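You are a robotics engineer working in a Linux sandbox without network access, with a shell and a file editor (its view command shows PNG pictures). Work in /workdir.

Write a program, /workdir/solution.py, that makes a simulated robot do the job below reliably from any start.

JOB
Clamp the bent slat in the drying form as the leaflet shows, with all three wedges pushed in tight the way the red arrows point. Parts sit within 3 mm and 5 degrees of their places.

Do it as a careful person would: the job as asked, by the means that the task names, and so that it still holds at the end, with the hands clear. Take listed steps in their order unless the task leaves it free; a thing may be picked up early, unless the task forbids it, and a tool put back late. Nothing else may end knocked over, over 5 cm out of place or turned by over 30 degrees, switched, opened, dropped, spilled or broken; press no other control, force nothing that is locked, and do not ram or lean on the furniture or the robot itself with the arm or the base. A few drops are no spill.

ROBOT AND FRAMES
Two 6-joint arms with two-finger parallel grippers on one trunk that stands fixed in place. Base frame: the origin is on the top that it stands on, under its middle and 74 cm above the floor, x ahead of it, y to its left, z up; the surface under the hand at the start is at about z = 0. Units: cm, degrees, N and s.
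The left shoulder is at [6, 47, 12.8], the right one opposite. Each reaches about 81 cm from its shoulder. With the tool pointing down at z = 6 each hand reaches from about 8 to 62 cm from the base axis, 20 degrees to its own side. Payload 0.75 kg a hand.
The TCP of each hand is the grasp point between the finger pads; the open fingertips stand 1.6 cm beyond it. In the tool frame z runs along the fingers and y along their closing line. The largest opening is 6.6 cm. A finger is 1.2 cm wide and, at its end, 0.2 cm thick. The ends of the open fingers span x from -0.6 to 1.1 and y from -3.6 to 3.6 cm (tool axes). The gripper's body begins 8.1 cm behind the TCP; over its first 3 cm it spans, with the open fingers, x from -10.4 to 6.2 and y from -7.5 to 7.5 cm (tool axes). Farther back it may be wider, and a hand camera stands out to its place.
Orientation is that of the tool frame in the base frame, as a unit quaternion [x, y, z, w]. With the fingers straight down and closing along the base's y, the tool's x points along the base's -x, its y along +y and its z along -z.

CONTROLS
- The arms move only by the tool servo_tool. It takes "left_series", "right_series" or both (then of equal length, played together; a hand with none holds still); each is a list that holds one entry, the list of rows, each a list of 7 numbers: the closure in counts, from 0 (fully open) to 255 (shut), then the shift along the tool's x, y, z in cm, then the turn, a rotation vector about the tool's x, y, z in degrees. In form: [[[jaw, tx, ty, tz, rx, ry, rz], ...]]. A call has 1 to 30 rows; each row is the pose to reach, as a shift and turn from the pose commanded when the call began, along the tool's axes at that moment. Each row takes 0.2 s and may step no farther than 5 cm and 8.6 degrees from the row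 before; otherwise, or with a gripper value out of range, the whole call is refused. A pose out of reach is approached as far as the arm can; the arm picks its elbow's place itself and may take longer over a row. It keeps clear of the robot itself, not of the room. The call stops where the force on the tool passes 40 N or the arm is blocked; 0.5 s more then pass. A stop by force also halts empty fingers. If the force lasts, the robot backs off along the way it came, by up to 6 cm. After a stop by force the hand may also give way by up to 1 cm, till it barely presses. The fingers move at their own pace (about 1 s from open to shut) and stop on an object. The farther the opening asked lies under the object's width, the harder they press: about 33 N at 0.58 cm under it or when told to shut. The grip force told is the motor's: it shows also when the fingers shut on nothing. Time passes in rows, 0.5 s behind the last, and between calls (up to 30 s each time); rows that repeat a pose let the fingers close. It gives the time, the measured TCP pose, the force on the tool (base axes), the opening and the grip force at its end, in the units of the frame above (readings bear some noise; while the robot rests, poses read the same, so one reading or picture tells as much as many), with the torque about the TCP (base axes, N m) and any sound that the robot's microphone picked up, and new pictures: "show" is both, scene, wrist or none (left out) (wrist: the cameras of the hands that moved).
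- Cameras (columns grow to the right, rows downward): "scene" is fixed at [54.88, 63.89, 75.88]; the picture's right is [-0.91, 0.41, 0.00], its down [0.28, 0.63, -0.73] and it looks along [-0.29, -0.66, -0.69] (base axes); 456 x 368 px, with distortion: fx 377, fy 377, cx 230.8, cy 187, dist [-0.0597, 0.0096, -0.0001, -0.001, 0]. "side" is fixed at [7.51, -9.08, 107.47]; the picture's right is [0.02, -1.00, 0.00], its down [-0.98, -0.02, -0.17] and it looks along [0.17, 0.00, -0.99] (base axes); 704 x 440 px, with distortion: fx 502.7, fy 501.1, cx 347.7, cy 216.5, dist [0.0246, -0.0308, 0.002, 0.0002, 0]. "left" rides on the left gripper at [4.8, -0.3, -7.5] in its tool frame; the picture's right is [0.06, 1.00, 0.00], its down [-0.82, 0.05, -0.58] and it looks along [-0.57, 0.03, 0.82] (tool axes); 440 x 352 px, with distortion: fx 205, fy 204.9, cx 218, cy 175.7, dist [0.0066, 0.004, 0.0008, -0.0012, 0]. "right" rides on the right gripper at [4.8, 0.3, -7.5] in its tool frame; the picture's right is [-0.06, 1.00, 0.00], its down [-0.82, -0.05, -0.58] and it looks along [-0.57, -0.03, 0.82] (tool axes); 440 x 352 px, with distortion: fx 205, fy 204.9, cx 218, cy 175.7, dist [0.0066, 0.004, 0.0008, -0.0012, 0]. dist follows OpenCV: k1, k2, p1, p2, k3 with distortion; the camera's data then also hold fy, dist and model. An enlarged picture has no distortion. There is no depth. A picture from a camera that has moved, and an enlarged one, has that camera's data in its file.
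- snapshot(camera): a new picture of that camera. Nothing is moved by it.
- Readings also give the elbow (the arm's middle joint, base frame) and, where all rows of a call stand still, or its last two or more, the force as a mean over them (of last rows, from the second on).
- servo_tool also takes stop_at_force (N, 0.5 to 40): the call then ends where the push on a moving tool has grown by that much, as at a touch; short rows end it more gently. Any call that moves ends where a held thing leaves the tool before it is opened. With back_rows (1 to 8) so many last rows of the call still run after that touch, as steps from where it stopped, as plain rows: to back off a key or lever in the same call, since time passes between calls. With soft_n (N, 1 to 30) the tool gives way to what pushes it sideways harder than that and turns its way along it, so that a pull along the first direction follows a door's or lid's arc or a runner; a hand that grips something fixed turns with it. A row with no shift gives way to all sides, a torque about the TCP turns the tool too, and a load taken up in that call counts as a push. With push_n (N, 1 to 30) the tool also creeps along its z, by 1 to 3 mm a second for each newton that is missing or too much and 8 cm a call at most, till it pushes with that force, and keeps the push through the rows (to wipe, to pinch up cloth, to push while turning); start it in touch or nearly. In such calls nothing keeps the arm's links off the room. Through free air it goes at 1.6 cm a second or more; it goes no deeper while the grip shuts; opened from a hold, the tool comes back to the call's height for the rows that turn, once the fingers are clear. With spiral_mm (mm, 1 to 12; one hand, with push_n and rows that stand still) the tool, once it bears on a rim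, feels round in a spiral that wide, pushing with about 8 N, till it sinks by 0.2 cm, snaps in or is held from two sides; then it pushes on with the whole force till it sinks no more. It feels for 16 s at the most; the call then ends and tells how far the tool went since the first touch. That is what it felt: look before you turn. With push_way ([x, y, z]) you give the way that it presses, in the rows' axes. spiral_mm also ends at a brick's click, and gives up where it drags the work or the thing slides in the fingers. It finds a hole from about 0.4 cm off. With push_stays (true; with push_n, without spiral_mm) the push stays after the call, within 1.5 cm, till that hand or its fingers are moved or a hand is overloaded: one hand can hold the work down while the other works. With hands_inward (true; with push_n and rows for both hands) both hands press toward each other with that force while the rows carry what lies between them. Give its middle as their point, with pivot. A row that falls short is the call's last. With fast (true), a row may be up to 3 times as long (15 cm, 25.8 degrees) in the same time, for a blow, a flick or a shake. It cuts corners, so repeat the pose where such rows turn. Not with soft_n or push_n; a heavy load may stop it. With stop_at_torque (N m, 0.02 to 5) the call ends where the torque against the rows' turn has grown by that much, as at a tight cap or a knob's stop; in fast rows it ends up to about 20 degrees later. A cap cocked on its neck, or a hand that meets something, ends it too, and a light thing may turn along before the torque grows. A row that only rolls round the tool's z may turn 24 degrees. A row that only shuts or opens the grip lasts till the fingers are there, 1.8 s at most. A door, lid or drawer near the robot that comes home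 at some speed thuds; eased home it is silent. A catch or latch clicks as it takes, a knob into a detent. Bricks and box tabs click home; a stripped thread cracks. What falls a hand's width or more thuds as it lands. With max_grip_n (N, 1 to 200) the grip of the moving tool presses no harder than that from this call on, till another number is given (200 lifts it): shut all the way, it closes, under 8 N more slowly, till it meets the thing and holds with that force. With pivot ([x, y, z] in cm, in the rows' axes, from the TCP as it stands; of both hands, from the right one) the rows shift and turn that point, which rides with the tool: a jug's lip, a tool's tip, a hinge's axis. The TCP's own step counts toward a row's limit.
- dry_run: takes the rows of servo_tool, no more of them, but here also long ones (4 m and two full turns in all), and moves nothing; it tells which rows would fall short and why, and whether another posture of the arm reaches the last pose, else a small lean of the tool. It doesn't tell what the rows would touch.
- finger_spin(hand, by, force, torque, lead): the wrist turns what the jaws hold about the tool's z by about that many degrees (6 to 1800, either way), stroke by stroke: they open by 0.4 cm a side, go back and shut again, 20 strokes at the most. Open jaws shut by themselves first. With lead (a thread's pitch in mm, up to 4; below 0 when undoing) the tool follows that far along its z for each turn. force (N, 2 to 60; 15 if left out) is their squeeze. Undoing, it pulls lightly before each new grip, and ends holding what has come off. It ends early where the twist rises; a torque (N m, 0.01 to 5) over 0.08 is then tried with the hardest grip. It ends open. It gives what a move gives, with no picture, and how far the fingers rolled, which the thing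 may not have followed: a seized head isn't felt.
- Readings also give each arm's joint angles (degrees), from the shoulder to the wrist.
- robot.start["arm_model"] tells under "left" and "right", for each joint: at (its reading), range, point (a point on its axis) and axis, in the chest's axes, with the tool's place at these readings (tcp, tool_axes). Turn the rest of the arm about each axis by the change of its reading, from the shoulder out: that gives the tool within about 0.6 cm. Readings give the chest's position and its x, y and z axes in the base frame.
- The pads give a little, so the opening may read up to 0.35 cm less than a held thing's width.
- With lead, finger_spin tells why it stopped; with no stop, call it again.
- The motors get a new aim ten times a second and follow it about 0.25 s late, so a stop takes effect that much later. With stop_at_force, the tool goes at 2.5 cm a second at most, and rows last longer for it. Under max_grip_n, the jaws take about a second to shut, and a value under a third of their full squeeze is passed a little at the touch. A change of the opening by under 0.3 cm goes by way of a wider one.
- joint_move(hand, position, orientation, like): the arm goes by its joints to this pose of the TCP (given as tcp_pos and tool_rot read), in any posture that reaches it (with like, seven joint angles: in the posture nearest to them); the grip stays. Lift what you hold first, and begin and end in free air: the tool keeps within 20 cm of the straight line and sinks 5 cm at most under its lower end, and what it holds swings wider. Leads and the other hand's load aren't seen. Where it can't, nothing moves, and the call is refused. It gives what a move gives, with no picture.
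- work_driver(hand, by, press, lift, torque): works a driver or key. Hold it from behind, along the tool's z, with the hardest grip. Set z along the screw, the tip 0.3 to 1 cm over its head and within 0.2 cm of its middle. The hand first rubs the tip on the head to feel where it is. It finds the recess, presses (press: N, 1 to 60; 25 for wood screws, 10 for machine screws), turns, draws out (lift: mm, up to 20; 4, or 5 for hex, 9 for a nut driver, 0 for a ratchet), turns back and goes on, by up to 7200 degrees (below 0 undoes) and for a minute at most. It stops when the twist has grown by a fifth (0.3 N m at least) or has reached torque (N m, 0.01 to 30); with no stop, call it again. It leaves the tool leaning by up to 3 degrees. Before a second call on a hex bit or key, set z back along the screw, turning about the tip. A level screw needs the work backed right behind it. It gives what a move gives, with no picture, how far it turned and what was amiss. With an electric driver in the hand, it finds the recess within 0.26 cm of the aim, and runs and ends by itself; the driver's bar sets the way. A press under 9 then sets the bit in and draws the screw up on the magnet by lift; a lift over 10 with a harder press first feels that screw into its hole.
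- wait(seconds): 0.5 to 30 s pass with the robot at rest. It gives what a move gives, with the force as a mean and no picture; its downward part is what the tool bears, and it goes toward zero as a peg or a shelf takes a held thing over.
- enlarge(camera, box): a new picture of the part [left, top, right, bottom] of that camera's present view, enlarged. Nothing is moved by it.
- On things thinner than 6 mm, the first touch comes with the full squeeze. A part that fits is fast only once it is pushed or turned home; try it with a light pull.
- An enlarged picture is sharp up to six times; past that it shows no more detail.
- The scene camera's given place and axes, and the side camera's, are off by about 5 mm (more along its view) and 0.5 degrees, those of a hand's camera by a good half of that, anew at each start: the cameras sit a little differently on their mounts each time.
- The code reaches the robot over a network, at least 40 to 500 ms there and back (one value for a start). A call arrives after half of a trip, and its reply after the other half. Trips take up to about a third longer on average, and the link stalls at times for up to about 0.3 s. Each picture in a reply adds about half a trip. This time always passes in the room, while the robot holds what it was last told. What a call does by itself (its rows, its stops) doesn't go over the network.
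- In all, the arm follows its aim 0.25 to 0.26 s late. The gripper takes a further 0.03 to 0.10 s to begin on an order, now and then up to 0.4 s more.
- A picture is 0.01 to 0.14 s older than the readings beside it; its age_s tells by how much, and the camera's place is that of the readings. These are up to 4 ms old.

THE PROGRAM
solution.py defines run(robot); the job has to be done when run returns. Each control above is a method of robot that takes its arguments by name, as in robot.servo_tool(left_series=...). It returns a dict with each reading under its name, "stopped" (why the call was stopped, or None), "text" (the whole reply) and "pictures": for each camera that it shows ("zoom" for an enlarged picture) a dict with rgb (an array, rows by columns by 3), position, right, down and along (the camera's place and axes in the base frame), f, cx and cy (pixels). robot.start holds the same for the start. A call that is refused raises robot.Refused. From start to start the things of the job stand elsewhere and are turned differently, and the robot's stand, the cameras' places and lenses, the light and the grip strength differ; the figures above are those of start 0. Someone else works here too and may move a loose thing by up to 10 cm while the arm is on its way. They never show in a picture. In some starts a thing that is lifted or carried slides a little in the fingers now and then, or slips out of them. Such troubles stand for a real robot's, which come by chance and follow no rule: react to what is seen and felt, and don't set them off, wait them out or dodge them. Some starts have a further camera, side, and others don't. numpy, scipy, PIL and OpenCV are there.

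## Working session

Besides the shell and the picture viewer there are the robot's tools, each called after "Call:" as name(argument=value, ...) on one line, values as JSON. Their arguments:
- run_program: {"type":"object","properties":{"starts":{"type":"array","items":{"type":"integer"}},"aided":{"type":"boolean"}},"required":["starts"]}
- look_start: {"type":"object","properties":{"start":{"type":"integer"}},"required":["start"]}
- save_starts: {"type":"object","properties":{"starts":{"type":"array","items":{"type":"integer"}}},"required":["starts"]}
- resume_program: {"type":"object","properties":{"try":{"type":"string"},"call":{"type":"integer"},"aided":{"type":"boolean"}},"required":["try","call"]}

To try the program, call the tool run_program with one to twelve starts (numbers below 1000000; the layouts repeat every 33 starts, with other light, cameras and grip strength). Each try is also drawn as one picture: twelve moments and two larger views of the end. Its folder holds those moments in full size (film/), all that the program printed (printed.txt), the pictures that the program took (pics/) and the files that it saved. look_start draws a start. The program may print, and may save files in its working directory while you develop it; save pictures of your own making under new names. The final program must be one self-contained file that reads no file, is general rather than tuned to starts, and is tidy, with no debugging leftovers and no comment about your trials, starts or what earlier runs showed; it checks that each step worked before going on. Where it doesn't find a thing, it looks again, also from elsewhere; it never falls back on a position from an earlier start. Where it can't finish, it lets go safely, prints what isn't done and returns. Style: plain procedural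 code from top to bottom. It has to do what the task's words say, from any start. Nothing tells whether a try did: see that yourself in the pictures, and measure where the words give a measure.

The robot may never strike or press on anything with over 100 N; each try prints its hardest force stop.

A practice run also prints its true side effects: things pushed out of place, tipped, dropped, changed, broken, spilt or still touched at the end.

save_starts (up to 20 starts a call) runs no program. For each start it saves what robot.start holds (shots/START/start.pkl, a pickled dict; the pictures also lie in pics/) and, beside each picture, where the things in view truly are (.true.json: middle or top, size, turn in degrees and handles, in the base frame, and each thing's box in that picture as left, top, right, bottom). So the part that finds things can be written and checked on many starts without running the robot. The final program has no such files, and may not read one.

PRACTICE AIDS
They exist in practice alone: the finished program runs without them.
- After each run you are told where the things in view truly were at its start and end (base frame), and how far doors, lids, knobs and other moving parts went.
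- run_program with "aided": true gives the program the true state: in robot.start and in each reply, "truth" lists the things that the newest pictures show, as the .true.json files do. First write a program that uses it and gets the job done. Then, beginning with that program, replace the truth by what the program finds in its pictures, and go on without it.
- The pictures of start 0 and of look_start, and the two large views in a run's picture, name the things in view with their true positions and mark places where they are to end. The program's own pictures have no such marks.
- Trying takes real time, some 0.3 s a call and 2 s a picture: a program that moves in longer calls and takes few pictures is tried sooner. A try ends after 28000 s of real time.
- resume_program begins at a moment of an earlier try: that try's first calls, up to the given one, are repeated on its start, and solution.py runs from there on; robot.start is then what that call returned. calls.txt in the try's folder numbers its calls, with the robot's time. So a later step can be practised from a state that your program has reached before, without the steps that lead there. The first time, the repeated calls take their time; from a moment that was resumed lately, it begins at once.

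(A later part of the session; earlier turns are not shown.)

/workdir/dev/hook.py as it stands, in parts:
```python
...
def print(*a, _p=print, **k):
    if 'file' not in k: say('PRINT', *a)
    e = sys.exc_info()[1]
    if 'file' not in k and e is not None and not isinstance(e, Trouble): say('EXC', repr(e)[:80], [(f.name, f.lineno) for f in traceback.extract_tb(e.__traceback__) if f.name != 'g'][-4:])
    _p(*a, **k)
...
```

```bash
cd /workdir && cat src/60_handling.py
```

```text
# ---------------------------------------------------------------- keeping track of the parts

SURVEY = {"right": [(16, -20, 29, 70, 15), (18, -24, 29, 130, 5), (25, -33, 30, 30, 12), (24, -52, 30, -20, 10),
                    (38, -46, 30, 0, 0), (42, -32, 30, 0, 0), (38, -17, 29, 10, 0)],
          "left": [(36, 12, 29, -20, 0), (40, 32, 30, 0, 0), (24, 36, 30, -10, 10), (20, 18, 29, -50, 15)]}
LOOK_ALIKES = {"slat": [pose(rot_x(180)), along_arc(2.5), along_arc(-2.5)], "block": [along_arc(2.5), along_arc(-2.5)],
               "dog": [pose(rot_y(180)), shift(0, 0, 1.6), shift(0, 0, -1.6)],
               "wedge": [shift(x, 0, 0) for x in (1.4, -1.4)]
               + [pose(rot_z(180 + k * WEDGE_ANGLE)) for k in (0, 2, -2)]}


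def take_over(hand):
    """Gets the other arm out of this one's way."""
    park(OTHER[hand])


def nearest_hands(spot):
    return sorted(SHOULDER, key=lambda hand: norm(tool_pose(hand)[:2, 3] - spot[:2]))


def patch_around(spot, radius):
    return np.c_[circle(spot[:2], radius, 8), np.full(8, spot[2])]


def look_at(points, distance, unlike=(), skip=(), facing=None):
    hand, tool = plan_look(points, distance, nearest_hands(points.mean(0)), unlike, skip, facing)
    take_over(hand)
    set_jaw(hand, FULL_OPENING)
    travel(hand, tool)
    return look(hand)


def survey(hand):
    take_over(hand)
    set_jaw(hand, FULL_OPENING)
    views = [look_from(hand, pose(pointing_down(yaw, tilt), position)) for *position, yaw, tilt in SURVEY[hand]]
    return [view for view in views if view]


def others_than(thing):
    return [other for other in WORLD["things"]
            if other is not thing and not any(other is held for held in WORLD["held"].values())]


def look_for(thing, radius=14, tries=3):
    """Seeks a part around where it was last known, from one side after another; tells whether it was found."""
    views, spot = [], thing["pose"][:3, 3] * [1, 1, 0]
    spot[2] = support_height(spot) + 1.5
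    for _ in range(tries):
        views.append(look_at(patch_around(spot, radius / 2), 36 if thing["kind"] in BANDS else 29,
                             [view["tool"] for view in views], [thing]))
        found = search(views, thing["kind"], 1, spot, radius, others_than(thing), True) if len(views) > 1 else []
        if found and found[0]["trust"] > 0.36:
            thing.update(found[0])
            return True
    return False


def forget(thing):
    WORLD["things"] = [other for other in WORLD["things"] if other is not thing]


def missing_kinds():
    return [kind for kind, count in NEEDED.items()
            for _ in range(count - sum(thing["kind"] == kind for thing in WORLD["things"]))]


def take_stock(views):
    """Finds the parts that aren't known, with more looks at doubtful ones and for missing ones."""
    spots = [np.array([x, y, 2.0]) for x, y in ((50, -14), (52, -38), (20, -52), (8, -12), (32, -27), (48, 6), (14, 8),
                                                (12, -30), (36, -52), (42, 38), (20, 26), (34, -5))]
    while True:
        doubtful = []
        for kind in dict.fromkeys(missing_kinds()):
            found = search(views, kind, missing_kinds().count(kind), known=WORLD["things"])
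            WORLD["things"] += found
            doubtful += [thing for thing in found if thing["trust"] < 0.36]
        for thing in doubtful:
            if not look_for(thing, 5, 2):
                forget(thing)
        missing = [kind for kind in missing_kinds() if kind != "stand"]
        if not missing or not spots:
            return
        for spot in spots[:6]:
            try:
                views = views + [look_at(patch_around(spot, 5), 27)]
            except Trouble as trouble:
                print("a look was left out:", trouble)
        spots = spots[6:]


def find_again(thing):
    thing["lost"] = False
    if not look_for(thing):
        forget(thing)
        take_stock(survey("right") + survey("left"))


def lies_as_known(views, thing, reach, height_spread=0.15):
    """Refines a part's pose from near views, trying it end for end and slid along too; false where it isn't there."""
    spread = [0.5, 0.5, height_spread, thing["loose"], thing["loose"], 4]
    placed, share = measure(views, thing, spread, reach)
    if share < 0.85:
        other = max((measure(views, {**thing, "pose": thing["pose"] @ change}, spread, reach)
                     for change in LOOK_ALIKES[thing["kind"]]), key=lambda fit: fit[1])
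        placed, share = other if other[1] > share + 0.15 else (placed, share)
    merit, area = rate_poses(evidence(views, thing["kind"], (), placed[:3, 3], 15), thing["kind"], placed[None])
    there = share > 0.75 or share > (0.55 if thing["kind"] in BANDS else 0.7) and merit[0] > 0.05 * area[0]
    if there:
        thing["pose"] = placed
    return there


def corners_of(thing):
    edges = SHAPES[thing["kind"]]["edges"]
    return apply(thing["pose"], edges[::len(edges) // 40, :3])


def with_close_up(view, *things):
    if things[0]["kind"] in BANDS:
        return [view]
    return [look_closely(view, np.vstack([corners_of(thing) for thing in things])) or view]


def align_on_form(view, expected=np.eye(4)):
    """Sets a view's drift by the form that it shows, or else to what is expected, and gives it."""
    view["drift"] = expected
    to_camera, form = inv(camera_pose(view)), form_pose()
    numbers, _, share, found = fit_edges(
        [view], "form", SHAPES["form"]["edges"], lambda trial, _: to_camera @ form @ twist(trial),
        np.zeros(6), np.diag(np.square([0.2, 0.2, 0.12, 0.2, 0.2, 0.3])), 0.45, WORLD["things"])
    if share > 0.72 and found > 25:
        view["drift"] = expected @ form @ twist(numbers) @ inv(form)
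    return view["drift"]


# ---------------------------------------------------------------- picking up and putting down

def pick_up(thing, plan):
    """Grips and lifts a part; false where it turns out to lie otherwise than the plan assumes."""
    hand, grip, kind = plan["hand"], GRIPS[thing["kind"]][plan["grip"]], thing["kind"]
    twin, planned = inv(thing["pose"]) @ plan["from"], thing["pose"]
    high = clear_of(kind, planned, plan["from"] @ grip["pose"], 4)
    take_over(hand)
    set_jaw(hand, FULL_OPENING if room_cost(hand, high, FULL_OPENING, obstacles()) < 1 else plan["opening"])
    travel(hand, high)
    if not lies_as_known(with_close_up(look(hand), thing), thing, 0.9):
        find_again(thing)
        return False
    change = untwist(inv(planned) @ thing["pose"])
    if norm(change[:3]) > 1.5 or norm(change[3:]) > 12:
        return False
    set_jaw(hand, plan["opening"])
    move(hand, clear_of(kind, thing["pose"], thing["pose"] @ twin @ grip["pose"]))
    if not lies_as_known(with_close_up(look(hand), thing), thing, 0.4):
        move(hand, above(tool_pose(hand), 4))
        find_again(thing)
        return False
    tool = thing["pose"] @ twin @ grip["pose"]
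    settle(hand, clear_of(kind, thing["pose"], tool), 0.15)
    if feel_down(hand, tool, 0, 0.8, way_out(tool)) > 0.55 or settle(hand, tool, 0.12, tries=3) > 0.5:
        WORLD["shunned"].append((hand, tool))
        thing["lost"] = True
        raise Trouble(f"the fingers don't get round the {kind}")
    offset = untwist(inv(tool_pose(hand)) @ tool)
    set_jaw(hand, 0)
    thing["pose"] = thing["pose"] @ twin
    thing["in_hand"] = twist(offset * [1, 0, 1, 0, 1, 0]) @ inv(grip["pose"])
    thing.update(width=grip["width"], came_from=thing["pose"])
    WORLD["held"][hand] = thing
    move(hand, above(tool_pose(hand), 3.5), 1.5)
    check_hold(hand)
    return True


def check_hold(hand):
    thing = WORLD["held"][hand]
    if not -0.75 < opening(hand) - thing["width"] < 0.5:
        raise Trouble(f"the {thing['kind']} isn't in the fingers as it should be")


def measure_in_hand(hand):
    """Sees how the part now sits in the fingers, where it may have slid down or swung; gives the view."""
    thing, view = WORLD["held"][hand], look(hand)
    check_hold(hand)
    start, tip = thing["in_hand"], shift(FINGERTIP)
    thing["pose"] = tool_pose(hand) @ start
    views, swing = with_close_up(view, thing), 6 if thing["kind"] in BANDS else 12

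    def place(trial, seen):
        return tool_in_camera(seen, WORLD["calibration"]) @ tip @ twist(trial) @ inv(tip) @ start

    edges, covariance = SHAPES[thing["kind"]]["edges"], np.diag(np.square([0.3, 0.06, 0.3, 2, 4, 2]))
    priors = [np.r_[-slide * view["tool"][2, :3], 0, angle, 0]
              for slide, angle in itertools.product((0, 0.6, 1.2, 1.8), swing * np.arange(-2, 3))]
    fits = [fit_edges(views, thing["kind"], edges, place, prior, covariance, 0.45) for prior in priors]
    numbers, _, share, found = max(fits, key=lambda fit: fit[2] * fit[3] ** 0.5 * (1 - 0.05 * norm(fit[0][:3])))
    if share < 0.68 or found < 15:
        raise Trouble(f"the {thing['kind']} can't be made out in the hand")
    thing["in_hand"] = tip @ twist(numbers) @ inv(tip) @ start
    thing["pose"] = tool_pose(hand) @ thing["in_hand"]
    return view


def tool_for(hand, placed):
    return placed @ inv(WORLD["held"][hand]["in_hand"])


def carry_over(hand, placed, height):
    """Brings the held part over a pose, and corrects for how it sits in the hand and how the form is seen."""
    travel(hand, above(tool_for(hand, placed), height))
    drift = align_on_form(measure_in_hand(hand))
    move(hand, above(tool_for(hand, drift @ placed), height))
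    return drift


def lower(hand, placed, tolerance, point=(0, 0, 0), step=1.2):
    """Moves the held part to a pose in free air, exact to a tolerance at one of its points."""
    tool = tool_for(hand, placed)
    if move(hand, tool, step)["stopped"]:
        raise Trouble(f"the {WORLD['held'][hand]['kind']} met something on its way down")
    settle(hand, tool, tolerance, apply(WORLD["held"][hand]["in_hand"], point), 4)
    check_hold(hand)


def sinks_to(hand, placed, beyond, allowed):
    """Lowers the held part by feel and tells whether it gets there; if it stops early, it may have slid in the hand."""
    if feel_down(hand, tool_for(hand, placed), beyond) < allowed:
        return True
    measure_in_hand(hand)
    return feel_down(hand, tool_for(hand, placed), beyond) < allowed


def touch_down(hand, placed, beyond=0.25):
    """Lowers the held part till it rests, which has to be about at this pose."""
    if not sinks_to(hand, placed, beyond, 0.9):
        raise Trouble(f"the {WORLD['held'][hand]['kind']} comes to rest too high")
    check_hold(hand)


def let_go(hand, placed):
    """Opens the fingers a little and draws them up and off; gives the part, now taken to be at that pose.

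    From a leaning band they draw back first, since it rests on the lower finger.
    """
    thing, tool = WORLD["held"].pop(hand), tool_pose(hand)
    thing["pose"], thing["loose"] = placed, 1.0
    set_jaw(hand, thing["width"] + 0.7)
    if abs(tool[2, 1]) > 0.6:
        thing["pose"] = stood_up(thing["kind"], placed)
        move(hand, above(tool, 0.3, 6), 0.5, False)
        tool = tool_pose(hand)
    height = clearing_height(thing["kind"], placed, tool)
    drive(hand, straight(tool, above(tool, height), 1.2) + straight(above(tool, height), above(tool, height, 4), 2))
    return thing


def put_down(hand, placed):
    """Stands the held part in an open place; gives the part."""
    aim = carry_over(hand, placed, 4.5) @ placed
    lower(hand, above(aim, 1.2), 0.12)
    touch_down(hand, aim)
    return let_go(hand, placed)


def withdraw(hand):
    """Raises a hand that is among the parts."""
    if tool_pose(hand)[2, 3] < 15:
        move(hand, above(tool_pose(hand), 6), 1.2, False)


def empty_hand(hand):
    """Puts back what a hand holds, by feel where its seat in the fingers can't be seen; gives that part."""
    thing = WORLD["held"][hand]
    if opening(hand) > 0.4:
        try:
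            withdraw(hand)
            return put_down(hand, thing["came_from"])
        except Trouble as trouble:
            print("the part is put down by feel:", trouble)
    if opening(hand) > 0.4:
        withdraw(hand)
        travel(hand, above(tool_for(hand, thing["came_from"]), 6))
        feel_down(hand, tool_for(hand, thing["came_from"]), 0.25)
    return let_go(hand, tool_pose(hand) @ thing["in_hand"])


# ---------------------------------------------------------------- pushing

def still_there(thing, stance):
    """A last look at a part from over the place where a push begins."""
    hand, tool = stance
    take_over(hand)
    set_jaw(hand, FULL_OPENING)
    travel(hand, above(tool, clearing_height(thing["kind"], thing["pose"], tool) + 2.5))
    view, seen = look(hand), dict(thing)
    align_on_form(view)
    return lies_as_known([view], seen, 0.5) and norm(seen["pose"][:3, 3] - thing["pose"][:3, 3]) < 0.6


def push(thing, stance, direction, start, end):
    """Pushes with shut fingertips from start to end along a direction, counted from the stance, or till the part
    bears; gives how far they got."""
    hand, tool = stance
    arm = WORLD["arms"][hand]
    behind = shift((start - 0.6) * direction) @ tool
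    over = above(behind, clearing_height(thing["kind"], thing["pose"], behind))
    take_over(hand)
    set_jaw(hand, 0)
    travel(hand, over)
    settle(hand, over, 0.2)
    if feel_down(hand, behind, 0, 0.8) > 0.55 or settle(hand, behind, 0.15, tries=3) > 0.6:
        WORLD["shunned"].append((hand, tool))
        raise Trouble(f"the fingers don't get behind the {thing['kind']}")

    def reached():
        return (apply(tool_pose(hand), FINGERTIP) - apply(tool, FINGERTIP)) @ direction

    for reach in np.arange(end - 0.55, start - 0.5, -0.7)[::-1]:
        move(hand, shift(reach * direction) @ tool, 0.4, False)
        if reached() < reach - 0.6:
            break
    strain = 0
    while reached() < end - 0.015 and strain < 0.6:
        before, step = reached(), np.clip(0.55 * (end - reached()), 0.025, 0.2)
        send(hand, [shift(step * direction) @ arm["command"]] * 2)
        strain += max(step - (reached() - before), 0.01)
    went = reached()
    thing["pose"] = shift(max(went - start, 0) * direction) @ thing["pose"]
    behind = shift((went - 0.6) * direction) @ tool
    move(hand, behind, 1.0, False)
    move(hand, above(behind, 6))
    return went


def shove_clear(thing):
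    """Pushes a part that no grip fits round into the open, and finds it anew whether that works or not."""
    thing["lost"] = True
    stance, direction, length = plan_shove(thing)
    if still_there(thing, stance):
        push(thing, stance, direction, 0, length)
    find_again(thing)
```

```bash
cd /workdir && cat src/90_run.py; ls runs/069_start136/pics | sed -n '215,250p' | tr '\n' ' '; cat dev/pics.py
```

```text
# ---------------------------------------------------------------- the job
# Places are given in the form's frame. A station is one hole with its arrow, dog and wedge.
# A wedge has taken up the play when its middle is abreast of its dog; driven on, it only levers the dog out.

STEPS = [("slat", None), ("block", None)] + [(kind, station) for kind in ("dog", "wedge") for station in range(3)]
SET_DOWN_GAP = {"slat": 4.3, "block": 3.1}
TIGHT = -0.08


def place_of(kind, station):
    if kind == "slat":
        return shift(ARC_CENTRE - np.mean(SLAT_RADII), 0, BOARD_TOP + SLAT_HEIGHT / 2)
    if kind == "block":
        return shift(ARC_CENTRE - np.mean(BLOCK_RADII), 0, BOARD_TOP + BLOCK_HEIGHT / 2)
    if kind == "dog":
        return shift(*HOLES[station], BOARD_TOP - PIN_LENGTH + DOG_LENGTH / 2)
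    return wedge_place(station, 0, 0)


def wedge_place(station, short, gap):
    """A wedge with one face along the block, that far short of tight and that far off the block."""
    face = station_frame(STATIONS[station], BLOCK_RADII[1] + gap, BOARD_TOP + WEDGE_HEIGHT / 2)
    return face @ shift(0.22 - short, 0.875, 0) @ pose(rot_z(-WEDGE_ANGLE))


def arrow_direction(station):
    return (form_pose() @ station_frame(STATIONS[station], 0))[:3, 0]


def misplacement(thing, station):
    """A part's shift and turn from its place, in that place's axes."""
    local = inv(form_pose() @ place_of(thing["kind"], station)) @ thing["pose"]
    error = min((untwist(local @ twin) for twin in SYMMETRIES[thing["kind"]]), key=lambda error: norm(error[3:]))
    return error * [1, 1, 1, 1, 1, thing["kind"] != "dog"]


def near_place(thing, station):
    """Whether a part is in its place or only wants a push to get there."""
    x, y, z, *tilt, yaw = misplacement(thing, station)
    if thing["kind"] == "dog":
        return np.hypot(x, y) < 0.7 and -0.9 < z < 0.35 and norm(tilt) < 4.5
    if thing["kind"] == "wedge":
        return -4 < x < 1.2 and abs(y) < 0.7 and abs(z) < 0.5 and norm(tilt) < 7 and abs(yaw) < 12
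    return -SET_DOWN_GAP[thing["kind"]] - 1.2 < x < 0.5 and abs(y) < min(0.6 - 0.4 * x, 0.95) and abs(z) < 0.5 \
        and norm(tilt) < 4 and abs(yaw) < 7


def occupant(kind, station, among=None):
    among = WORLD["things"] if among is None else among
    return next((thing for thing in among if thing["kind"] == kind and near_place(thing, station)), None)


def look_on_form(things, unlike=(), facing=None):
    """Measures parts against the form, the first of which has to be seen; gives the view."""
    kind, corners = things[0]["kind"], np.vstack([corners_of(thing) for thing in things])
    view = look_at(corners, 25 if kind in BANDS else 20, unlike, things, facing)
    align_on_form(view)
    views = with_close_up(view, *things)
    for thing in things:
        thing["loose"] = {"dog": 1.5, "wedge": 0.6}.get(thing["kind"], 0.4)
        thing["seen"] = lies_as_known(views, thing, 0.7, 0.3 if kind == "dog" else 0.06)
    return view


def inspect(thing, station):
    """Looks at a part on the form, if need be from a second side, and gives its misplacement."""
    view = look_on_form([thing])
    if not thing["seen"] or not near_place(thing, station):
        look_on_form([thing], [view["tool"]])
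    if not thing["seen"] or not near_place(thing, station):
        thing["lost"] = True
        raise Trouble(f"the {thing['kind']} isn't seen at its place")
    return misplacement(thing, station)


def loose_parts(kind):
    """The parts of a kind that are still to be placed; where some lie on the form, only those."""
    loose = [thing for thing in WORLD["things"]
             if thing["kind"] == kind and not any(near_place(thing, k) for k in range(3))]
    return [thing for thing in loose if support_height(thing["pose"][:3, 3]) > 1] or loose


def fetch(kind, goal):
    """Picks up the handiest loose part of a kind with a grip that suits the goal; gives hand and goal for that grip."""
    for _ in range(10):
        if not loose_parts(kind):
            raise Trouble(f"no {kind} is found")
        plans = [(plan_carry(thing, goal, False), thing) for thing in loose_parts(kind)]
        if min(plan["cost"] for plan, _ in plans) > 14:
            plans = [(plan_carry(thing, goal), thing) for thing in loose_parts(kind)]
        plan, thing = min(plans, key=lambda entry: entry[0]["cost"])
        if plan["cost"] == np.inf:
            shove_clear(thing)
        elif pick_up(thing, plan):
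            if plan["final"]:
                return plan["hand"], plan["to"]
            put_down(plan["hand"], plan["to"])
    raise Trouble(f"the {kind} can't be picked up")


def bring_band(kind):
    """Stands the slat or the block on the board, a little before its place."""
    return put_down(*fetch(kind, form_pose() @ shift(-SET_DOWN_GAP[kind], 0, 0) @ place_of(kind, None)))


def bring_dog(station):
    """Leads a dog's pin into its hole, feeling round where it meets the rim, and lets it drop home."""
    hand, goal = fetch("dog", form_pose() @ place_of("dog", station))
    drift = carry_over(hand, goal, PIN_LENGTH + 3.5)
    move(hand, above(tool_for(hand, drift @ goal), PIN_LENGTH + 2.0))
    for attempt, (x, y) in enumerate(((0, 0), (0, 0), (0.3, 0), (0, 0.3), (-0.3, 0), (0, -0.3))):
        drift = align_on_form(measure_in_hand(hand), drift)
        aim = shift(x, y, 0) @ drift @ goal
        for height in (1.4, 0.9, 0.5):
            lower(hand, above(aim, PIN_LENGTH + height), 0.12 if attempt else np.inf, (0, 0, -DOG_LENGTH / 2), 0.4)
        if sinks_to(hand, above(aim, 0.7), 0, 0.6):
            measure_in_hand(hand)
            if (WORLD["held"][hand]["pose"] - aim)[2, 3] < PIN_LENGTH - 0.4:
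                return let_go(hand, goal)
    raise Trouble("the dog's pin doesn't go into its hole")


def bring_wedge(station):
    """Lowers a wedge beside its dog and slides its thin end in between dog and block."""
    place = form_pose() @ wedge_place(station, 1.7, 0.19)
    hand, goal = fetch("wedge", place)
    entry, thin_end = form_pose() @ wedge_place(station, 4.1, 0.42) @ inv(place) @ goal, (3.2, 0, 0)
    drift = carry_over(hand, entry, 4.5)
    lower(hand, above(drift @ entry, 3.5), 0.1, thin_end)
    touch_down(hand, above(drift @ entry, 0.35), 0)
    lower(hand, above(drift @ entry, 0.35), 0.12, thin_end)
    lower(hand, above(drift @ goal, 0.25), np.inf, step=0.6)
    touch_down(hand, drift @ goal, 0.1)
    return let_go(hand, goal)


def seat_band(thing):
    """Pushes the slat or the block home against what is behind it; tells whether it had to."""
    point = [-np.ptp(SLAT_RADII if thing["kind"] == "slat" else BLOCK_RADII) / 2, 0,
             1.3 - (SLAT_HEIGHT if thing["kind"] == "slat" else BLOCK_HEIGHT) / 2]
    covered = occupant("block", None) if thing["kind"] == "slat" else any(occupant("wedge", k) for k in range(3))
    home, doubted = form_pose() @ place_of(thing["kind"], None), False
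    for rounds in range(5):
        error = inspect(thing, None)
        if error[0] > (-0.4 if occupant("dog", 1) else -0.2):
            thing["pose"] = home
        if covered or thing["pose"] is home:
            return rounds > 0
        spot, direction = apply(thing["pose"], point), form_pose()[:3, 0]
        stance = plan_push(thing, spot, direction, -error[0], nearest_hands(spot))
        doubted = not doubted and not still_there(thing, stance)
        if not doubted:
            push(thing, stance, direction, 0, 0.3 - error[0])
            thing["pose"] = home
    raise Trouble(f"the {thing['kind']} doesn't go home")


def wedge_excess(wedge, station):
    """How far a wedge stands past tight, measured against its dog from two sides."""
    dog, poses, offsets = occupant("dog", station), [], []
    while dog and len(poses) < 4 and (len(offsets) < 2 or len(offsets) < 3 and np.ptp(offsets) > 0.06):
        dog["pose"] = form_pose() @ place_of("dog", station)
        poses.append(look_on_form([wedge, dog], poses, bearing(arrow_direction(station)) - 90)["tool"])
        if wedge["seen"] and dog["seen"]:
            foot = apply(dog["pose"], [0, 0, PIN_LENGTH - DOG_LENGTH / 2])
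            offsets.append((wedge["pose"][:3, 3] - foot) @ arrow_direction(station))
    if not offsets or not near_place(wedge, station):
        wedge["lost"] = True
        raise Trouble("the wedge can't be measured against its dog")
    return np.median(offsets) - TIGHT


def seat_wedge(wedge, station):
    """Pushes a wedge along its arrow till it is tight, or eases it back from too far; tells whether it had to.

    The first push stops short. Later ones keep its stance and add what the pictures show to be missing.
    """
    way = 0
    for pushes in range(7):
        excess = wedge_excess(wedge, station)
        if abs(excess) < (0.05 if 0 < pushes < 4 else 0.075):
            return pushes > 0
        direction, length = -np.sign(excess) * arrow_direction(station), abs(excess)
        if way != np.sign(excess):
            spot = apply(wedge["pose"], [np.sign(excess) * 3.2, 0, -0.2])
            stance = plan_push(wedge, spot, direction, length, nearest_hands(spot))
            way, went, length = np.sign(excess), 0, length - 0.3
        went = push(wedge, stance, direction, went, went + length)
    raise Trouble("the wedge doesn't come to be tight")


def see_to(kind, station):
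    """Does one step of the leaflet or finds it done; tells whether anything had to be moved."""
    thing = occupant(kind, station)
    fresh = thing is None
    if fresh:
        thing = bring_band(kind) if kind in BANDS else bring_dog(station) if kind == "dog" else bring_wedge(station)
    if kind == "dog":
        thing["pose"] = form_pose() @ place_of(kind, station)
        inspect(thing, station)
        return fresh
    return (seat_band(thing) if kind in BANDS else seat_wedge(thing, station)) or fresh


def recover():
    """Frees the hands after a trouble and finds the parts whose whereabouts are in doubt."""
    for hand in SHOULDER:
        if hand in WORLD["held"]:
            empty_hand(hand)["lost"] = True
        withdraw(hand)
        WORLD["arms"][hand]["in_step"] = False
    for thing in list(WORLD["things"]):
        if thing.get("lost") and any(thing is other for other in WORLD["things"]):
            find_again(thing)


def begin(robot):
    WORLD.clear()
    arms = {hand: {"command": read_pose(hand, robot.start), "bias": np.zeros(6), "jaw": FULL_OPENING, "in_step": False}
            for hand in SHOULDER}
    WORLD.update(robot=robot, reply=robot.start, arms=arms, things=[], held={}, shunned=[],
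                 form_found=False, wall=np.inf, table_colours={hand: [] for hand in SHOULDER},
                 calibration=np.r_[30.0, -5.0, np.zeros(26)], covariance=np.diag(CALIBRATION_SPREAD ** 2))
    WORLD["first_views"] = {hand: make_view(hand, robot.start["pictures"][hand], robot.start) for hand in SHOULDER}


def get_bearings():
    """Calibrates both arms on the form, and finds the leaflet and the parts."""
    views, WORLD["things"] = [], []
    for hand in ("right", "left"):
        take_over(hand)
        views += calibrate(hand)[:1]
        views += survey(hand)
        if hand == "right":
            WORLD["things"].append(find_leaflet(views))
            WORLD["wall"] = apply(WORLD["things"][0]["pose"], [LEAFLET_DEPTH + 2, 0, 0])[0]
        for view in views:
            if view["hand"] == hand:
                calibrate_on_form(view)
    take_stock(views)


def clear_away():
    """Lets go of what is still held and parks both arms."""
    for hand in sorted(SHOULDER, key=lambda hand: hand not in WORLD["held"]):
        try:
            if hand in WORLD["held"]:
                empty_hand(hand)
            withdraw(hand)
            park(hand)
        except Exception as trouble:
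            print(f"the {hand} arm isn't parked:", trouble)


def run(robot):
    """Goes through the leaflet's steps till one whole pass finds every part in its place."""
    begin(robot)
    oriented, left_to_do, troubles = False, list(STEPS), []
    for _ in range(14):
        try:
            recover()
            if not oriented:
                get_bearings()
                oriented = True
            elif set(missing_kinds()) - {"stand"}:
                take_stock(survey("right") + survey("left"))
            left_to_do, moved = list(STEPS), False
            for step in STEPS:
                moved |= see_to(*step)
                left_to_do.remove(step)
            if not moved:
                break
        except Exception as trouble:
            print("trouble:", trouble)
            troubles.append((str(trouble), len(left_to_do)))
            if troubles.count(troubles[-1]) > 3:
                break
    clear_away()
    if left_to_do:
        names = [kind if station is None else f"{kind} {station + 1}" for kind, station in left_to_do]
        print("not done:", ", ".join(names))
    else:
        print("the slat is clamped")
513_right.json 513_right.png 514_zoom.json 514_zoom.png 517_right.json 517_right.png 518_zoom.json 518_zoom.png 531_right.json 531_right.png 532_zoom.json 532_zoom.png 554_right.json 554_right.png 555_zoom.json 555_zoom.png 558_right.json 558_right.png 559_zoom.json 559_zoom.png 584_right.json 584_right.png 585_zoom.json 585_zoom.png 588_right.json 588_right.png 589_zoom.json 589_zoom.png 594_right.json 594_right.png 597_right.json 597_right.png 600_right.json 600_right.png 601_zoom.json 601_zoom.png import sys,glob,cv2,numpy as np,os
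run,a,b=sys.argv[1],int(sys.argv[2]),int(sys.argv[3]); zoom=len(sys.argv)>4
calls=[l.split() for l in open(f'/workdir/runs/{run}/calls.txt')]
shots=[c for c in calls if c[3] in('snapshot','enlarge')]
fs=sorted([f for f in glob.glob(f'/workdir/runs/{run}/pics/*.png') if not os.path.basename(f).startswith('000')],key=lambda f:int(os.path.basename(f).split('_')[0]))
ims=[]
for c,f in zip(shots,fs):
    if a<=int(c[0])<=b and (zoom or c[3]=='snapshot'):
        im=cv2.resize(cv2.imread(f),(440,352)); cv2.putText(im,f'call {c[0]} {c[1]}s '+os.path.basename(f)[:-4],(3,14),0,0.5,(0,255,255),1); ims.append(im)
ims=ims[:12]; ims+=[ims[0]*0]*(-len(ims)%3)
cv2.imwrite('/tmp/pics.png',np.vstack([np.hstack(ims[k:k+3]) for k in range(0,len(ims),3)])); print(len(shots),len(fs))
```

```bash
cd /workdir && cat > solution.py <<'EOF'
import cv2
def run(robot):
    print(robot.start["text"][:1500])
    print(robot.start["stopped"])
    for cam in ("right", "left", "scene"):
        r = robot.snapshot(camera=cam)
    robot.enlarge(camera="scene", box=[150, 120, 330, 265])
EOF
python3 dev/pics.py 069_start136 465 510
```

```text
137 137
```

Call:
resume_program(try="069_start136", call=497)

```text
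start 136: the program ran to its end; ended at 774 s after 4 calls; force stops 1, the hardest at 43 N; side effects: df caul is still touched; picture: runs/070_start136/film.png
truly, at the start (base frame, cm): bent slat middle [23.2, 21.7, 2.6], turned -169.0 degrees; curved clamping block middle [33.6, 34.6, 1.5], turned 170.0 degrees; bench dog middle [35.7, -20.9, 3.8], turned -180.0 degrees; wedge middle [35.4, -33.8, 2.1], turned 148.0 degrees; bench dog middle [50.0, -28.5, 3.8], turned 148.0 degrees; wedge middle [45.7, -39.6, 2.1], turned -52.0 degrees; bench dog middle [15.6, -16.5, 3.8], turned -48.0 degrees; wedge middle [49.1, -11.3, 2.1], turned 86.0 degrees; leaflet middle [62.7, -1.3, 13.3], turned -90.0 degrees; dog stand middle [35.0, -25.0, 1.3], turned -90.0 degrees
truly, at the end (base frame, cm): bent slat middle [36.5, -1.5, 5.4], turned -90.0 degrees; curved clamping block middle [35.0, -1.3, 4.3], turned -90.0 degrees; bench dog middle [29.3, -1.2, 4.6], turned -21.0 degrees; wedge middle [31.4, -1.3, 4.9], turned -96.0 degrees; bench dog middle [31.0, -12.4, 4.6], turned 75.0 degrees; wedge middle [33.1, 9.2, 4.9], turned -114.0 degrees; bench dog middle [31.1, 9.9, 4.6], turned 69.0 degrees; wedge middle [33.7, -14.7, 4.9], turned -81.0 degrees; dog stand middle [35.0, -25.0, 1.3], turned -90.0 degrees; leaflet middle [62.7, -1.3, 13.3], turned -90.0 degrees; wide splat middle [31.2, 64.7, 1.0], turned -1.0 degrees; narrow slat middle [22.5, 64.7, 1.0], turned 2.0 degrees; narrow slat middle [39.7, 64.7, 1.0], turned -3.0 degrees; round peg middle [47.0, 64.0, 2.3], turned -90.0 degrees; peg stand middle [47.0, 66.5, 0.9], turned -90.0 degrees; round peg middle [47.0, 69.0, 2.3], turned -90.0 degrees
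time_s: 772.6
left_tcp_pos: [29.9, 41.86, 28.05]
left_tool_rot: [0.155, 0.988, -0.003, 0.0]
left_contact_force: [0.6, 0.4, 0.2]
left_mean force: [-0.18, 0.49, 0.49]
left_ft_torque: [0.0, 0.01, -0.02]
left_grip_width: 6.6
left_grasp_force: 0.1
left_joint angles: [11.9, -20.8, 0.0, 101.1, 0.3, 99.7, -5.9]
left_elbow: [1.03, 48.16, 42.99]
right_tcp_pos: [33.84, -15.24, 6.95]
right_tool_rot: [0.748, -0.644, 0.131, 0.089]
right_contact_force: [0.1, 0.8, 0.1]
right_mean force: [-17.81, -28.57, 14.85]
right_ft_torque: [-0.01, 0.04, -0.05]
right_grip_width: 2.46
right_grasp_force: 0.0
right_joint angles: [55.2, 25.4, 0.0, 86.9, -14.0, 80.0, -39.4]
right_elbow: [16.33, -31.95, 37.15]
right joints allow a turn about the tool's z of: [210.0, -130.0]
chest position: [0.01, -0.0, 12.8]
chest axes: [[1.0, 0.0001, 0.0], [-0.0001, 1.0, 0.0], [0.0, 0.0, 1.0]]
stops so far: 1, the hardest at 43 N
stopped in row 1 (right hand): the force on the tool passed its limit at 43 N (the readings are from after the stop); the commanded pose is now the measured one
stopped in row 1 (right hand): the force on the tool passed its limit at 43 N (the readings are from after the stop); the commanded pose is now the measured one
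```

View /tmp/pics.png

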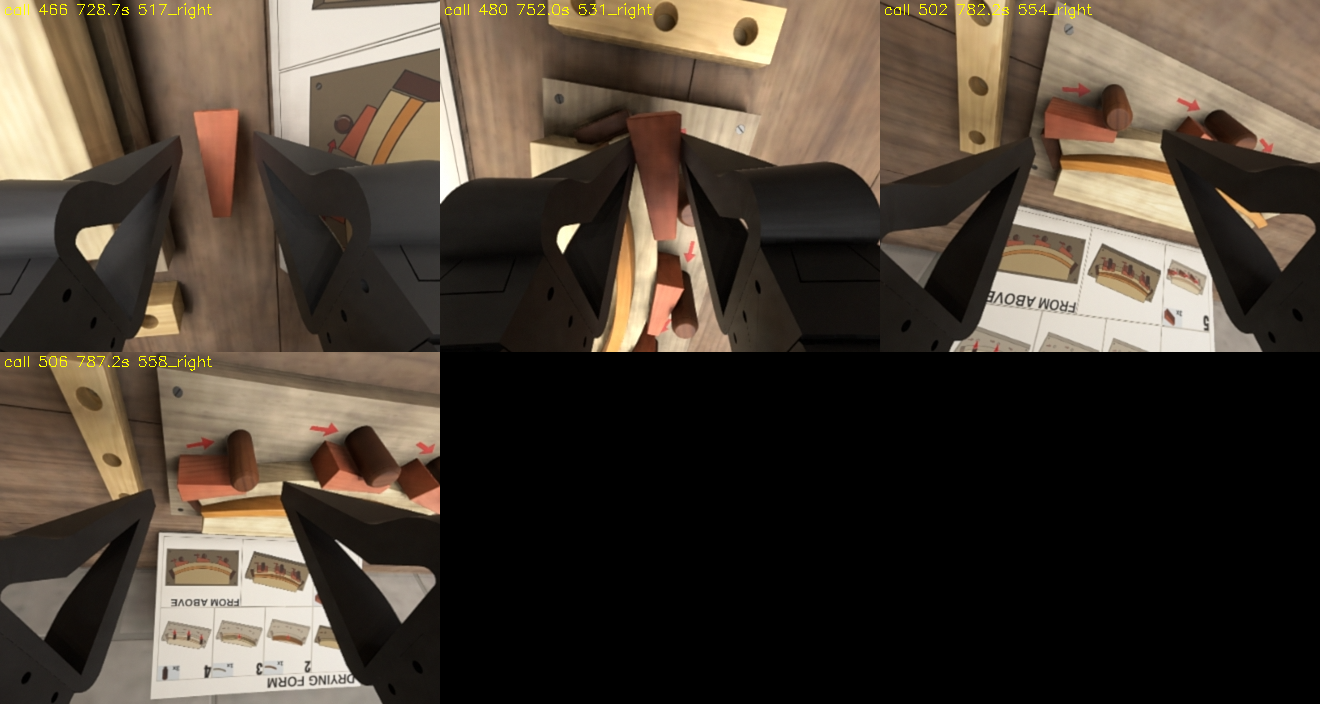

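```bash
cd /workdir && cp solution_final_e.py solution.py && md5sum solution.py && ls runs/070_start136/pics && python3 - <<'EOF'
import cv2,glob,numpy as np
fs=sorted(glob.glob('runs/070_start136/pics/*.png'))
ims=[cv2.resize(cv2.imread(f),(660,528)) for f in fs if 'right' in f or 'zoom' in f][-2:]
cv2.imwrite('/tmp/p.png',np.hstack(ims))
EOF
sed -n 1,200p src/50_planning.py
```

```text
b350d8265403832c7e683bdcb9519f0a  solution.py
551_right.json
551_right.png
552_left.json
552_left.png
553_scene.json
553_scene.png
554_zoom.json
554_zoom.png


# ---------------------------------------------------------------- choosing grips and postures
# A grip is the tool's pose in the part's frame, with the part's width between the fingers.

def make_grip(axes, tip, width, cost=0.0):
    return {"pose": pose(axes, np.array(tip) - axes @ FINGERTIP), "width": width, "cost": cost}


def dog_grip(tilt):
    """Grips that have the camera look along the dog cost more, since they show little of it and hide the hole."""
    axes = pointing_down(0, tilt)
    tip = axes[:, 2] * 0.6 + [0, 0, 1.7 if abs(tilt) < 60 else 0.9]
    return make_grip(axes, tip, 2 * DOG_RADIUS, 4 * np.exp(-((tilt - 25) / 22) ** 2))


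def wedge_grip(axes):
    """Across the thickness near the thick end; from far over the thin end, in the middle, so that it can't swing."""
    if axes[0, 2] < -0.6:
        return make_grip(axes, (-0.2, 0, 0.25), 1.8)
    return make_grip(axes, (-1.7, 0, WEDGE_HEIGHT / 2 - 0.95), 2.12)


def spare_wedge_grip(axes, along):
    """Nearer the thin end, for a wedge whose thick end is hemmed in; it would be in the dog's way at the goal."""
    grip = make_grip(axes, (along, 0, WEDGE_HEIGHT / 2 - 0.95), 1.78 - 0.2 * along, 2 + 1.5 * along)
    return {**grip, "spare": True}


def flat_wedge_grip(axes):
    """Across the height of a wedge that lies on its side."""
    axes = rot_x(-90) @ axes
    return make_grip(axes, axes[:, 2] * 0.25 - [1.5, 0, 0], WEDGE_HEIGHT)


def band_grips(radii, height, crown, depths):
    """Grips across the thickness of a band that stands, and across the height of one that lies.

    Those off its middle or less deep cost more; they serve where it is close to something else.
    """
    grips, thickness = [], np.ptp(radii)
    for yaw, angle in itertools.product((90, 270), (0, 7, -7, 14, -14)):
        lower, here = crown * (angle / ARC_HALF_ANGLE) ** 2, []
        for depth in depths:
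            cost = abs(angle) / 3 + 3.5 * (depths[0] - depth)
            here += [make_grip(pointing_down(yaw, tilt), (0, 0, height / 2 - depth), thickness, cost)
                     for tilt in ((-18, 0, 18) if cost else range(-35, 36, 7))]
        for side, tilt in itertools.product((1, -1), (-18, 0, 18)):
            axes, tip = rot_y(90 * side) @ pointing_down(yaw, tilt), (-side * (thickness / 2 - 0.2), 0, -lower / 2)
            here.append(make_grip(axes, tip, height - lower + 0.2, abs(angle) / 2))
        grips += [{**grip, "pose": along_arc(angle, np.mean(radii)) @ grip["pose"]} for grip in here]
    return grips


GRIPS = {
    "slat": band_grips(SLAT_RADII, SLAT_HEIGHT, SLAT_CROWN, (3.2, 1.7)),
    "block": band_grips(BLOCK_RADII, BLOCK_HEIGHT, 0, (2.1,)),
    "wedge": [wedge_grip(pointing_down(yaw, tilt)) for yaw in (0, 180) for tilt in range(-48, 49, 8)]
    + [flat_wedge_grip(pointing_down(yaw, tilt)) for yaw in (0, 180) for tilt in (-46, -40, -20, 0, 20, 40, 46)]
    + [spare_wedge_grip(pointing_down(yaw, tilt), along)
       for yaw in (0, 180) for tilt in range(-32, 33, 16) for along in (0, 1.4)],
    "dog": [dog_grip(side * tilt) for tilt in (12, 24, 36, 45, 54, 70, 90, 110, 135) for side in (1, -1)]
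    + [dog_grip(0), dog_grip(180)],
}
RAISING_ROLL = {"slat": 61, "block": 52}
BENCH_HALF_WIDTH = 51
SYMMETRIES = {"slat": [np.eye(4)], "block": [np.eye(4)], "wedge": [np.eye(4), pose(rot_x(180))],
              "dog": [pose(rot_z(angle)) for angle in range(0, 360, 15)]}


def above(tool, height, back=0.0):
    return shift(0, 0, height) @ tool @ shift(0, 0, -back)


def way_out(tool):
    """The most upward direction in which the fingers slide off a part: straight up but for a hand rolled a little."""
    across = tool[:3, 1] * (0.15 < abs(tool[2, 1]) < 0.76)
    return unit([0, 0, 1] - across[2] * across)


def clearing_height(kind, placed, tool):
    """How far the tool must rise for its fingertips to clear the part that they grip."""
    top = (apply(placed, SHAPES[kind]["edges"][:, :3]) @ way_out(tool)).max()
    return min(top - apply(tool, FINGERTIP) @ way_out(tool) + 1.0, 5.5)


def clear_of(kind, placed, tool, back=0.0):
    """The tool drawn up off a part, and then back along its fingers."""
    return shift(clearing_height(kind, placed, tool) * way_out(tool)) @ tool @ shift(0, 0, -back)


def posture_cost(hand, tool):
    """Grows near the joints' limits, at long reach, near the arm's foot or the other arm, and near failed poses."""
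    margin = joint_margin(hand, tool)
    foot = norm(apply(tool, HAND_CORE) - SHOULDER[hand] + [0, 0, 9.7], axis=1).min() - 15
    if margin < 2 or foot < -0.3:
        return np.inf
    reach = norm(apply(tool, [0, 0, -HAND_LENGTH]) - SHOULDER[hand])
    crowding = max(0, 28 - norm(tool[:2, 3] - parking_pose(OTHER[hand])[:2, 3]))
    failed = sum(side == hand and norm(untwist(inv(other) @ tool) / [9, 9, 9, 25, 25, 25]) < 1
                 for side, other in WORLD["shunned"])
    return (0.12 * max(0, 14 - margin) + (max(0, reach - 49) / 6.5) ** 2 + 4 * max(0, 1.6 - foot) ** 2 + 0.5 * crowding
            + 9 * failed)


def room_cost(hand, tool, width, things, handled=()):
    """Grows as the fingers come near other things, or the rest of the arm near anything."""
    balls = arm_balls(hand, tool, width)
    fingers = balls_clearance(balls[balls[:, 3] == 0], things)
    body = balls_clearance(balls[balls[:, 3] > 0], [*things, *handled])
    return np.inf if fingers < 0.03 or body < 0.7 else 5 * max(0, 0.6 - fingers) + 1.2 * max(0, 2.5 - body)


def stances(kind, placed, things, margins, only=None, rolled=False):
    """For each hand and grip, the best way to hold a part at a pose: cost, tool pose, part's pose and opening."""
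    best, part = {}, {"kind": kind, "pose": placed}
    for hand, (number, grip) in itertools.product(SHOULDER, enumerate(GRIPS[kind])):
        if only is not None and (hand, number) not in only:
            continue
        options = []
        for twin in (placed @ symmetry for symmetry in SYMMETRIES[kind]):
            tool = twin @ grip["pose"]
            if rolled or abs(tool[2, 1]) < (0.15 if kind == "dog" else 0.74) and tool[2, 2] < -0.55:
                cost = posture_cost(hand, tool) + 7 * (1 + tool[2, 2]) + grip["cost"] / 2
                if cost < np.inf:
                    high = clear_of(kind, placed, tool, 4)
                    options.append((cost + 0.5 * posture_cost(hand, high), tool, twin, high))
        for cost, tool, twin, high in sorted(options, key=lambda option: option[0]):
            if cost >= best.get((hand, number), [np.inf])[0]:
                break
            for extra, margin in enumerate(margins):
                width = min(grip["width"] + margin, FULL_OPENING)
                total = cost + 1.5 * extra + room_cost(hand, tool, width, things, [part])
                if total < best.get((hand, number), [np.inf])[0] and room_cost(hand, high, width, things) < np.inf:
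                    best[hand, number] = (total, tool, twin, width)
    return best


def ways_to_pick(thing, things):
    """The stances for picking a part up. Beside something tall the hand may lean away and tip a wedge as it shuts."""
    kind, placed = thing["kind"], thing["pose"]
    picks = stances(kind, placed, things, (1.6, 0.7))
    if kind == "wedge" and abs(placed[2, 2]) > 0.97 and all(pick[0] > 3 for pick in picks.values()):
        pivot = shift(placed[:3, 3] + [0, 0, WEDGE_HEIGHT / 2 - 0.5])
        for roll in (20, -20, 30, -30):
            tipped = pivot @ pose(rot_vec(roll * placed[:3, 0])) @ inv(pivot) @ placed
            for key, (cost, *stance) in stances(kind, tipped, things, (1.6,)).items():
                if cost + abs(roll) / 7 < picks.get(key, [np.inf])[0]:
                    picks[key] = (cost + abs(roll) / 7, *stance)
    return picks


def pair_up(picks, puts):
    """The cheapest hand and grip that serve both to pick a part up and to put it down."""
    plans = [{"cost": picks[key][0] + puts[key][0], "hand": key[0], "grip": key[1], "from": picks[key][2],
              "opening": picks[key][3], "to": puts[key][2]} for key in picks if key in puts]
    return min(plans, key=lambda plan: plan["cost"], default={"cost": np.inf})


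def from_feet(points):
    return np.min([norm(points[:, :2] - shoulder[:2], axis=1) for shoulder in SHOULDER.values()], axis=0)


def open_room(thing, points):
    """How far points are from all other things, the arms' feet, the trunk and the ends of the bench."""
    bounds = [from_feet(points) - 11, norm(points[:, :2], axis=1) - 10,
              BENCH_HALF_WIDTH - abs(points[:, 1] - form_pose()[1, 3])]
    return np.min([distance_to(other, points, 20) for other in obstacles([thing])] + bounds, axis=0)


def free_spots(thing, count):
    """The most open places on the table to set a part down on, within easy reach of an arm."""
    spots = np.array([[x, y, 3.0] for x in range(12, 50, 3) for y in range(-48, 49, 3)])
    room = open_room(thing, spots)
    merit = np.where(room > 4.5, np.minimum(room, 19 if thing["kind"] in BANDS else 10), -np.inf)
    merit -= 0.04 * norm(spots - thing["pose"][:3, 3], axis=1) + 0.1 * abs(from_feet(spots) - 33)
    chosen = []
    while len(chosen) < count and merit.max() > -np.inf:
        chosen.append(spots[merit.argmax()])
        merit[norm(spots - chosen[-1], axis=1) < 13] = -np.inf
    return chosen


def open_poses(thing, axes, spots, yaws):
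    """A part set down on each spot and turned each way, where that leaves room round it; gives pose and room."""
    for spot, yaw in itertools.product(spots, yaws):
        placed = set_down(thing["kind"], pose(rot_z(yaw) @ axes, spot)[None])[0]
        room = open_room(thing, corners_of({**thing, "pose": placed})).min()
        if room > 1.5:
            yield placed, room


def interim_poses(thing):
    """Stable poses in which a part may be set down to be gripped anew, each with the room that it has."""
    kind, upright = thing["kind"], thing["pose"][2, 2] > 0.97
    fallen = {"dog": [rot_y(90)], "wedge": [axes for axes, _, _ in RESTS["wedge"]]}
    rests = [np.eye(3)] if upright or kind in BANDS else fallen[kind]
    spots, yaws = free_spots(thing, 4), range(0, 360, 360 if kind == "dog" and upright else 45)
    return [entry for axes in rests for entry in open_poses(thing, axes, spots, yaws)]
```

View /tmp/p.png

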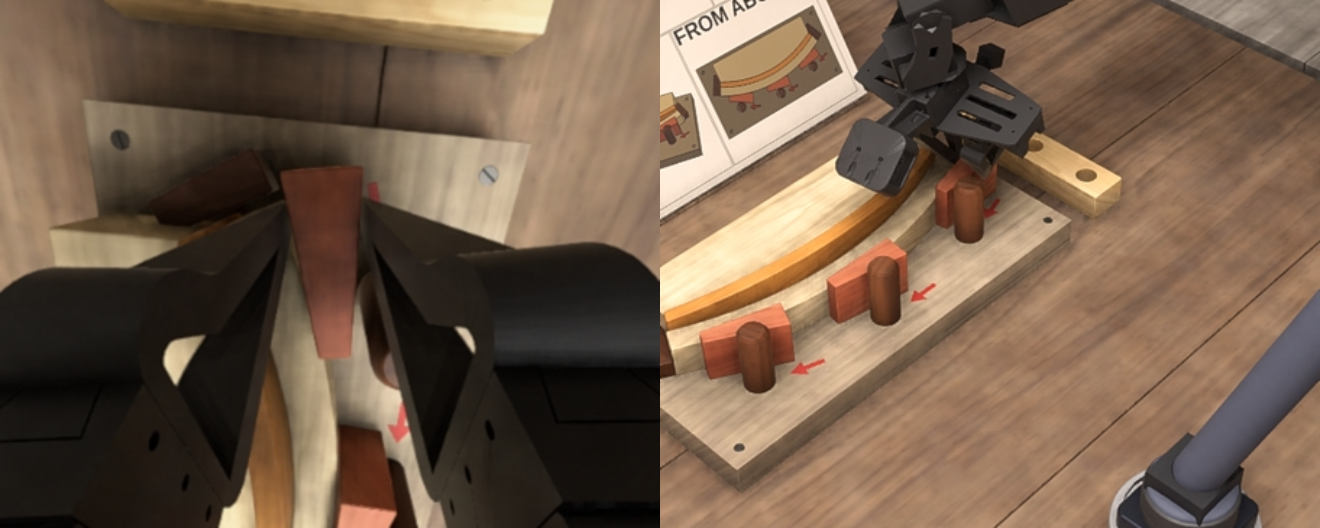

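```bash
cd /workdir && cat dev/t_job.py 2>/dev/null || ls dev; cat dev/o.sh; ls runs/068_start1020; grep -n -A8 "let_go" runs/068_start1020/out.txt | tail -40 | cut -c1-220
```

```text
job = run
def run(robot): guarded(robot, job)
#!/bin/bash
# o.sh run [from-time] : shows a run's log
d=$(ls -d /workdir/runs/$1* | tail -1); awk -v t=${2:-0} -v u=${3:-99999} '$1>=t && $1<=u' $d/out.txt | cut -c1-${W:-200}
calls.txt
end.pkl
film
film.png
out.txt
pics
printed.txt
solution.py
```

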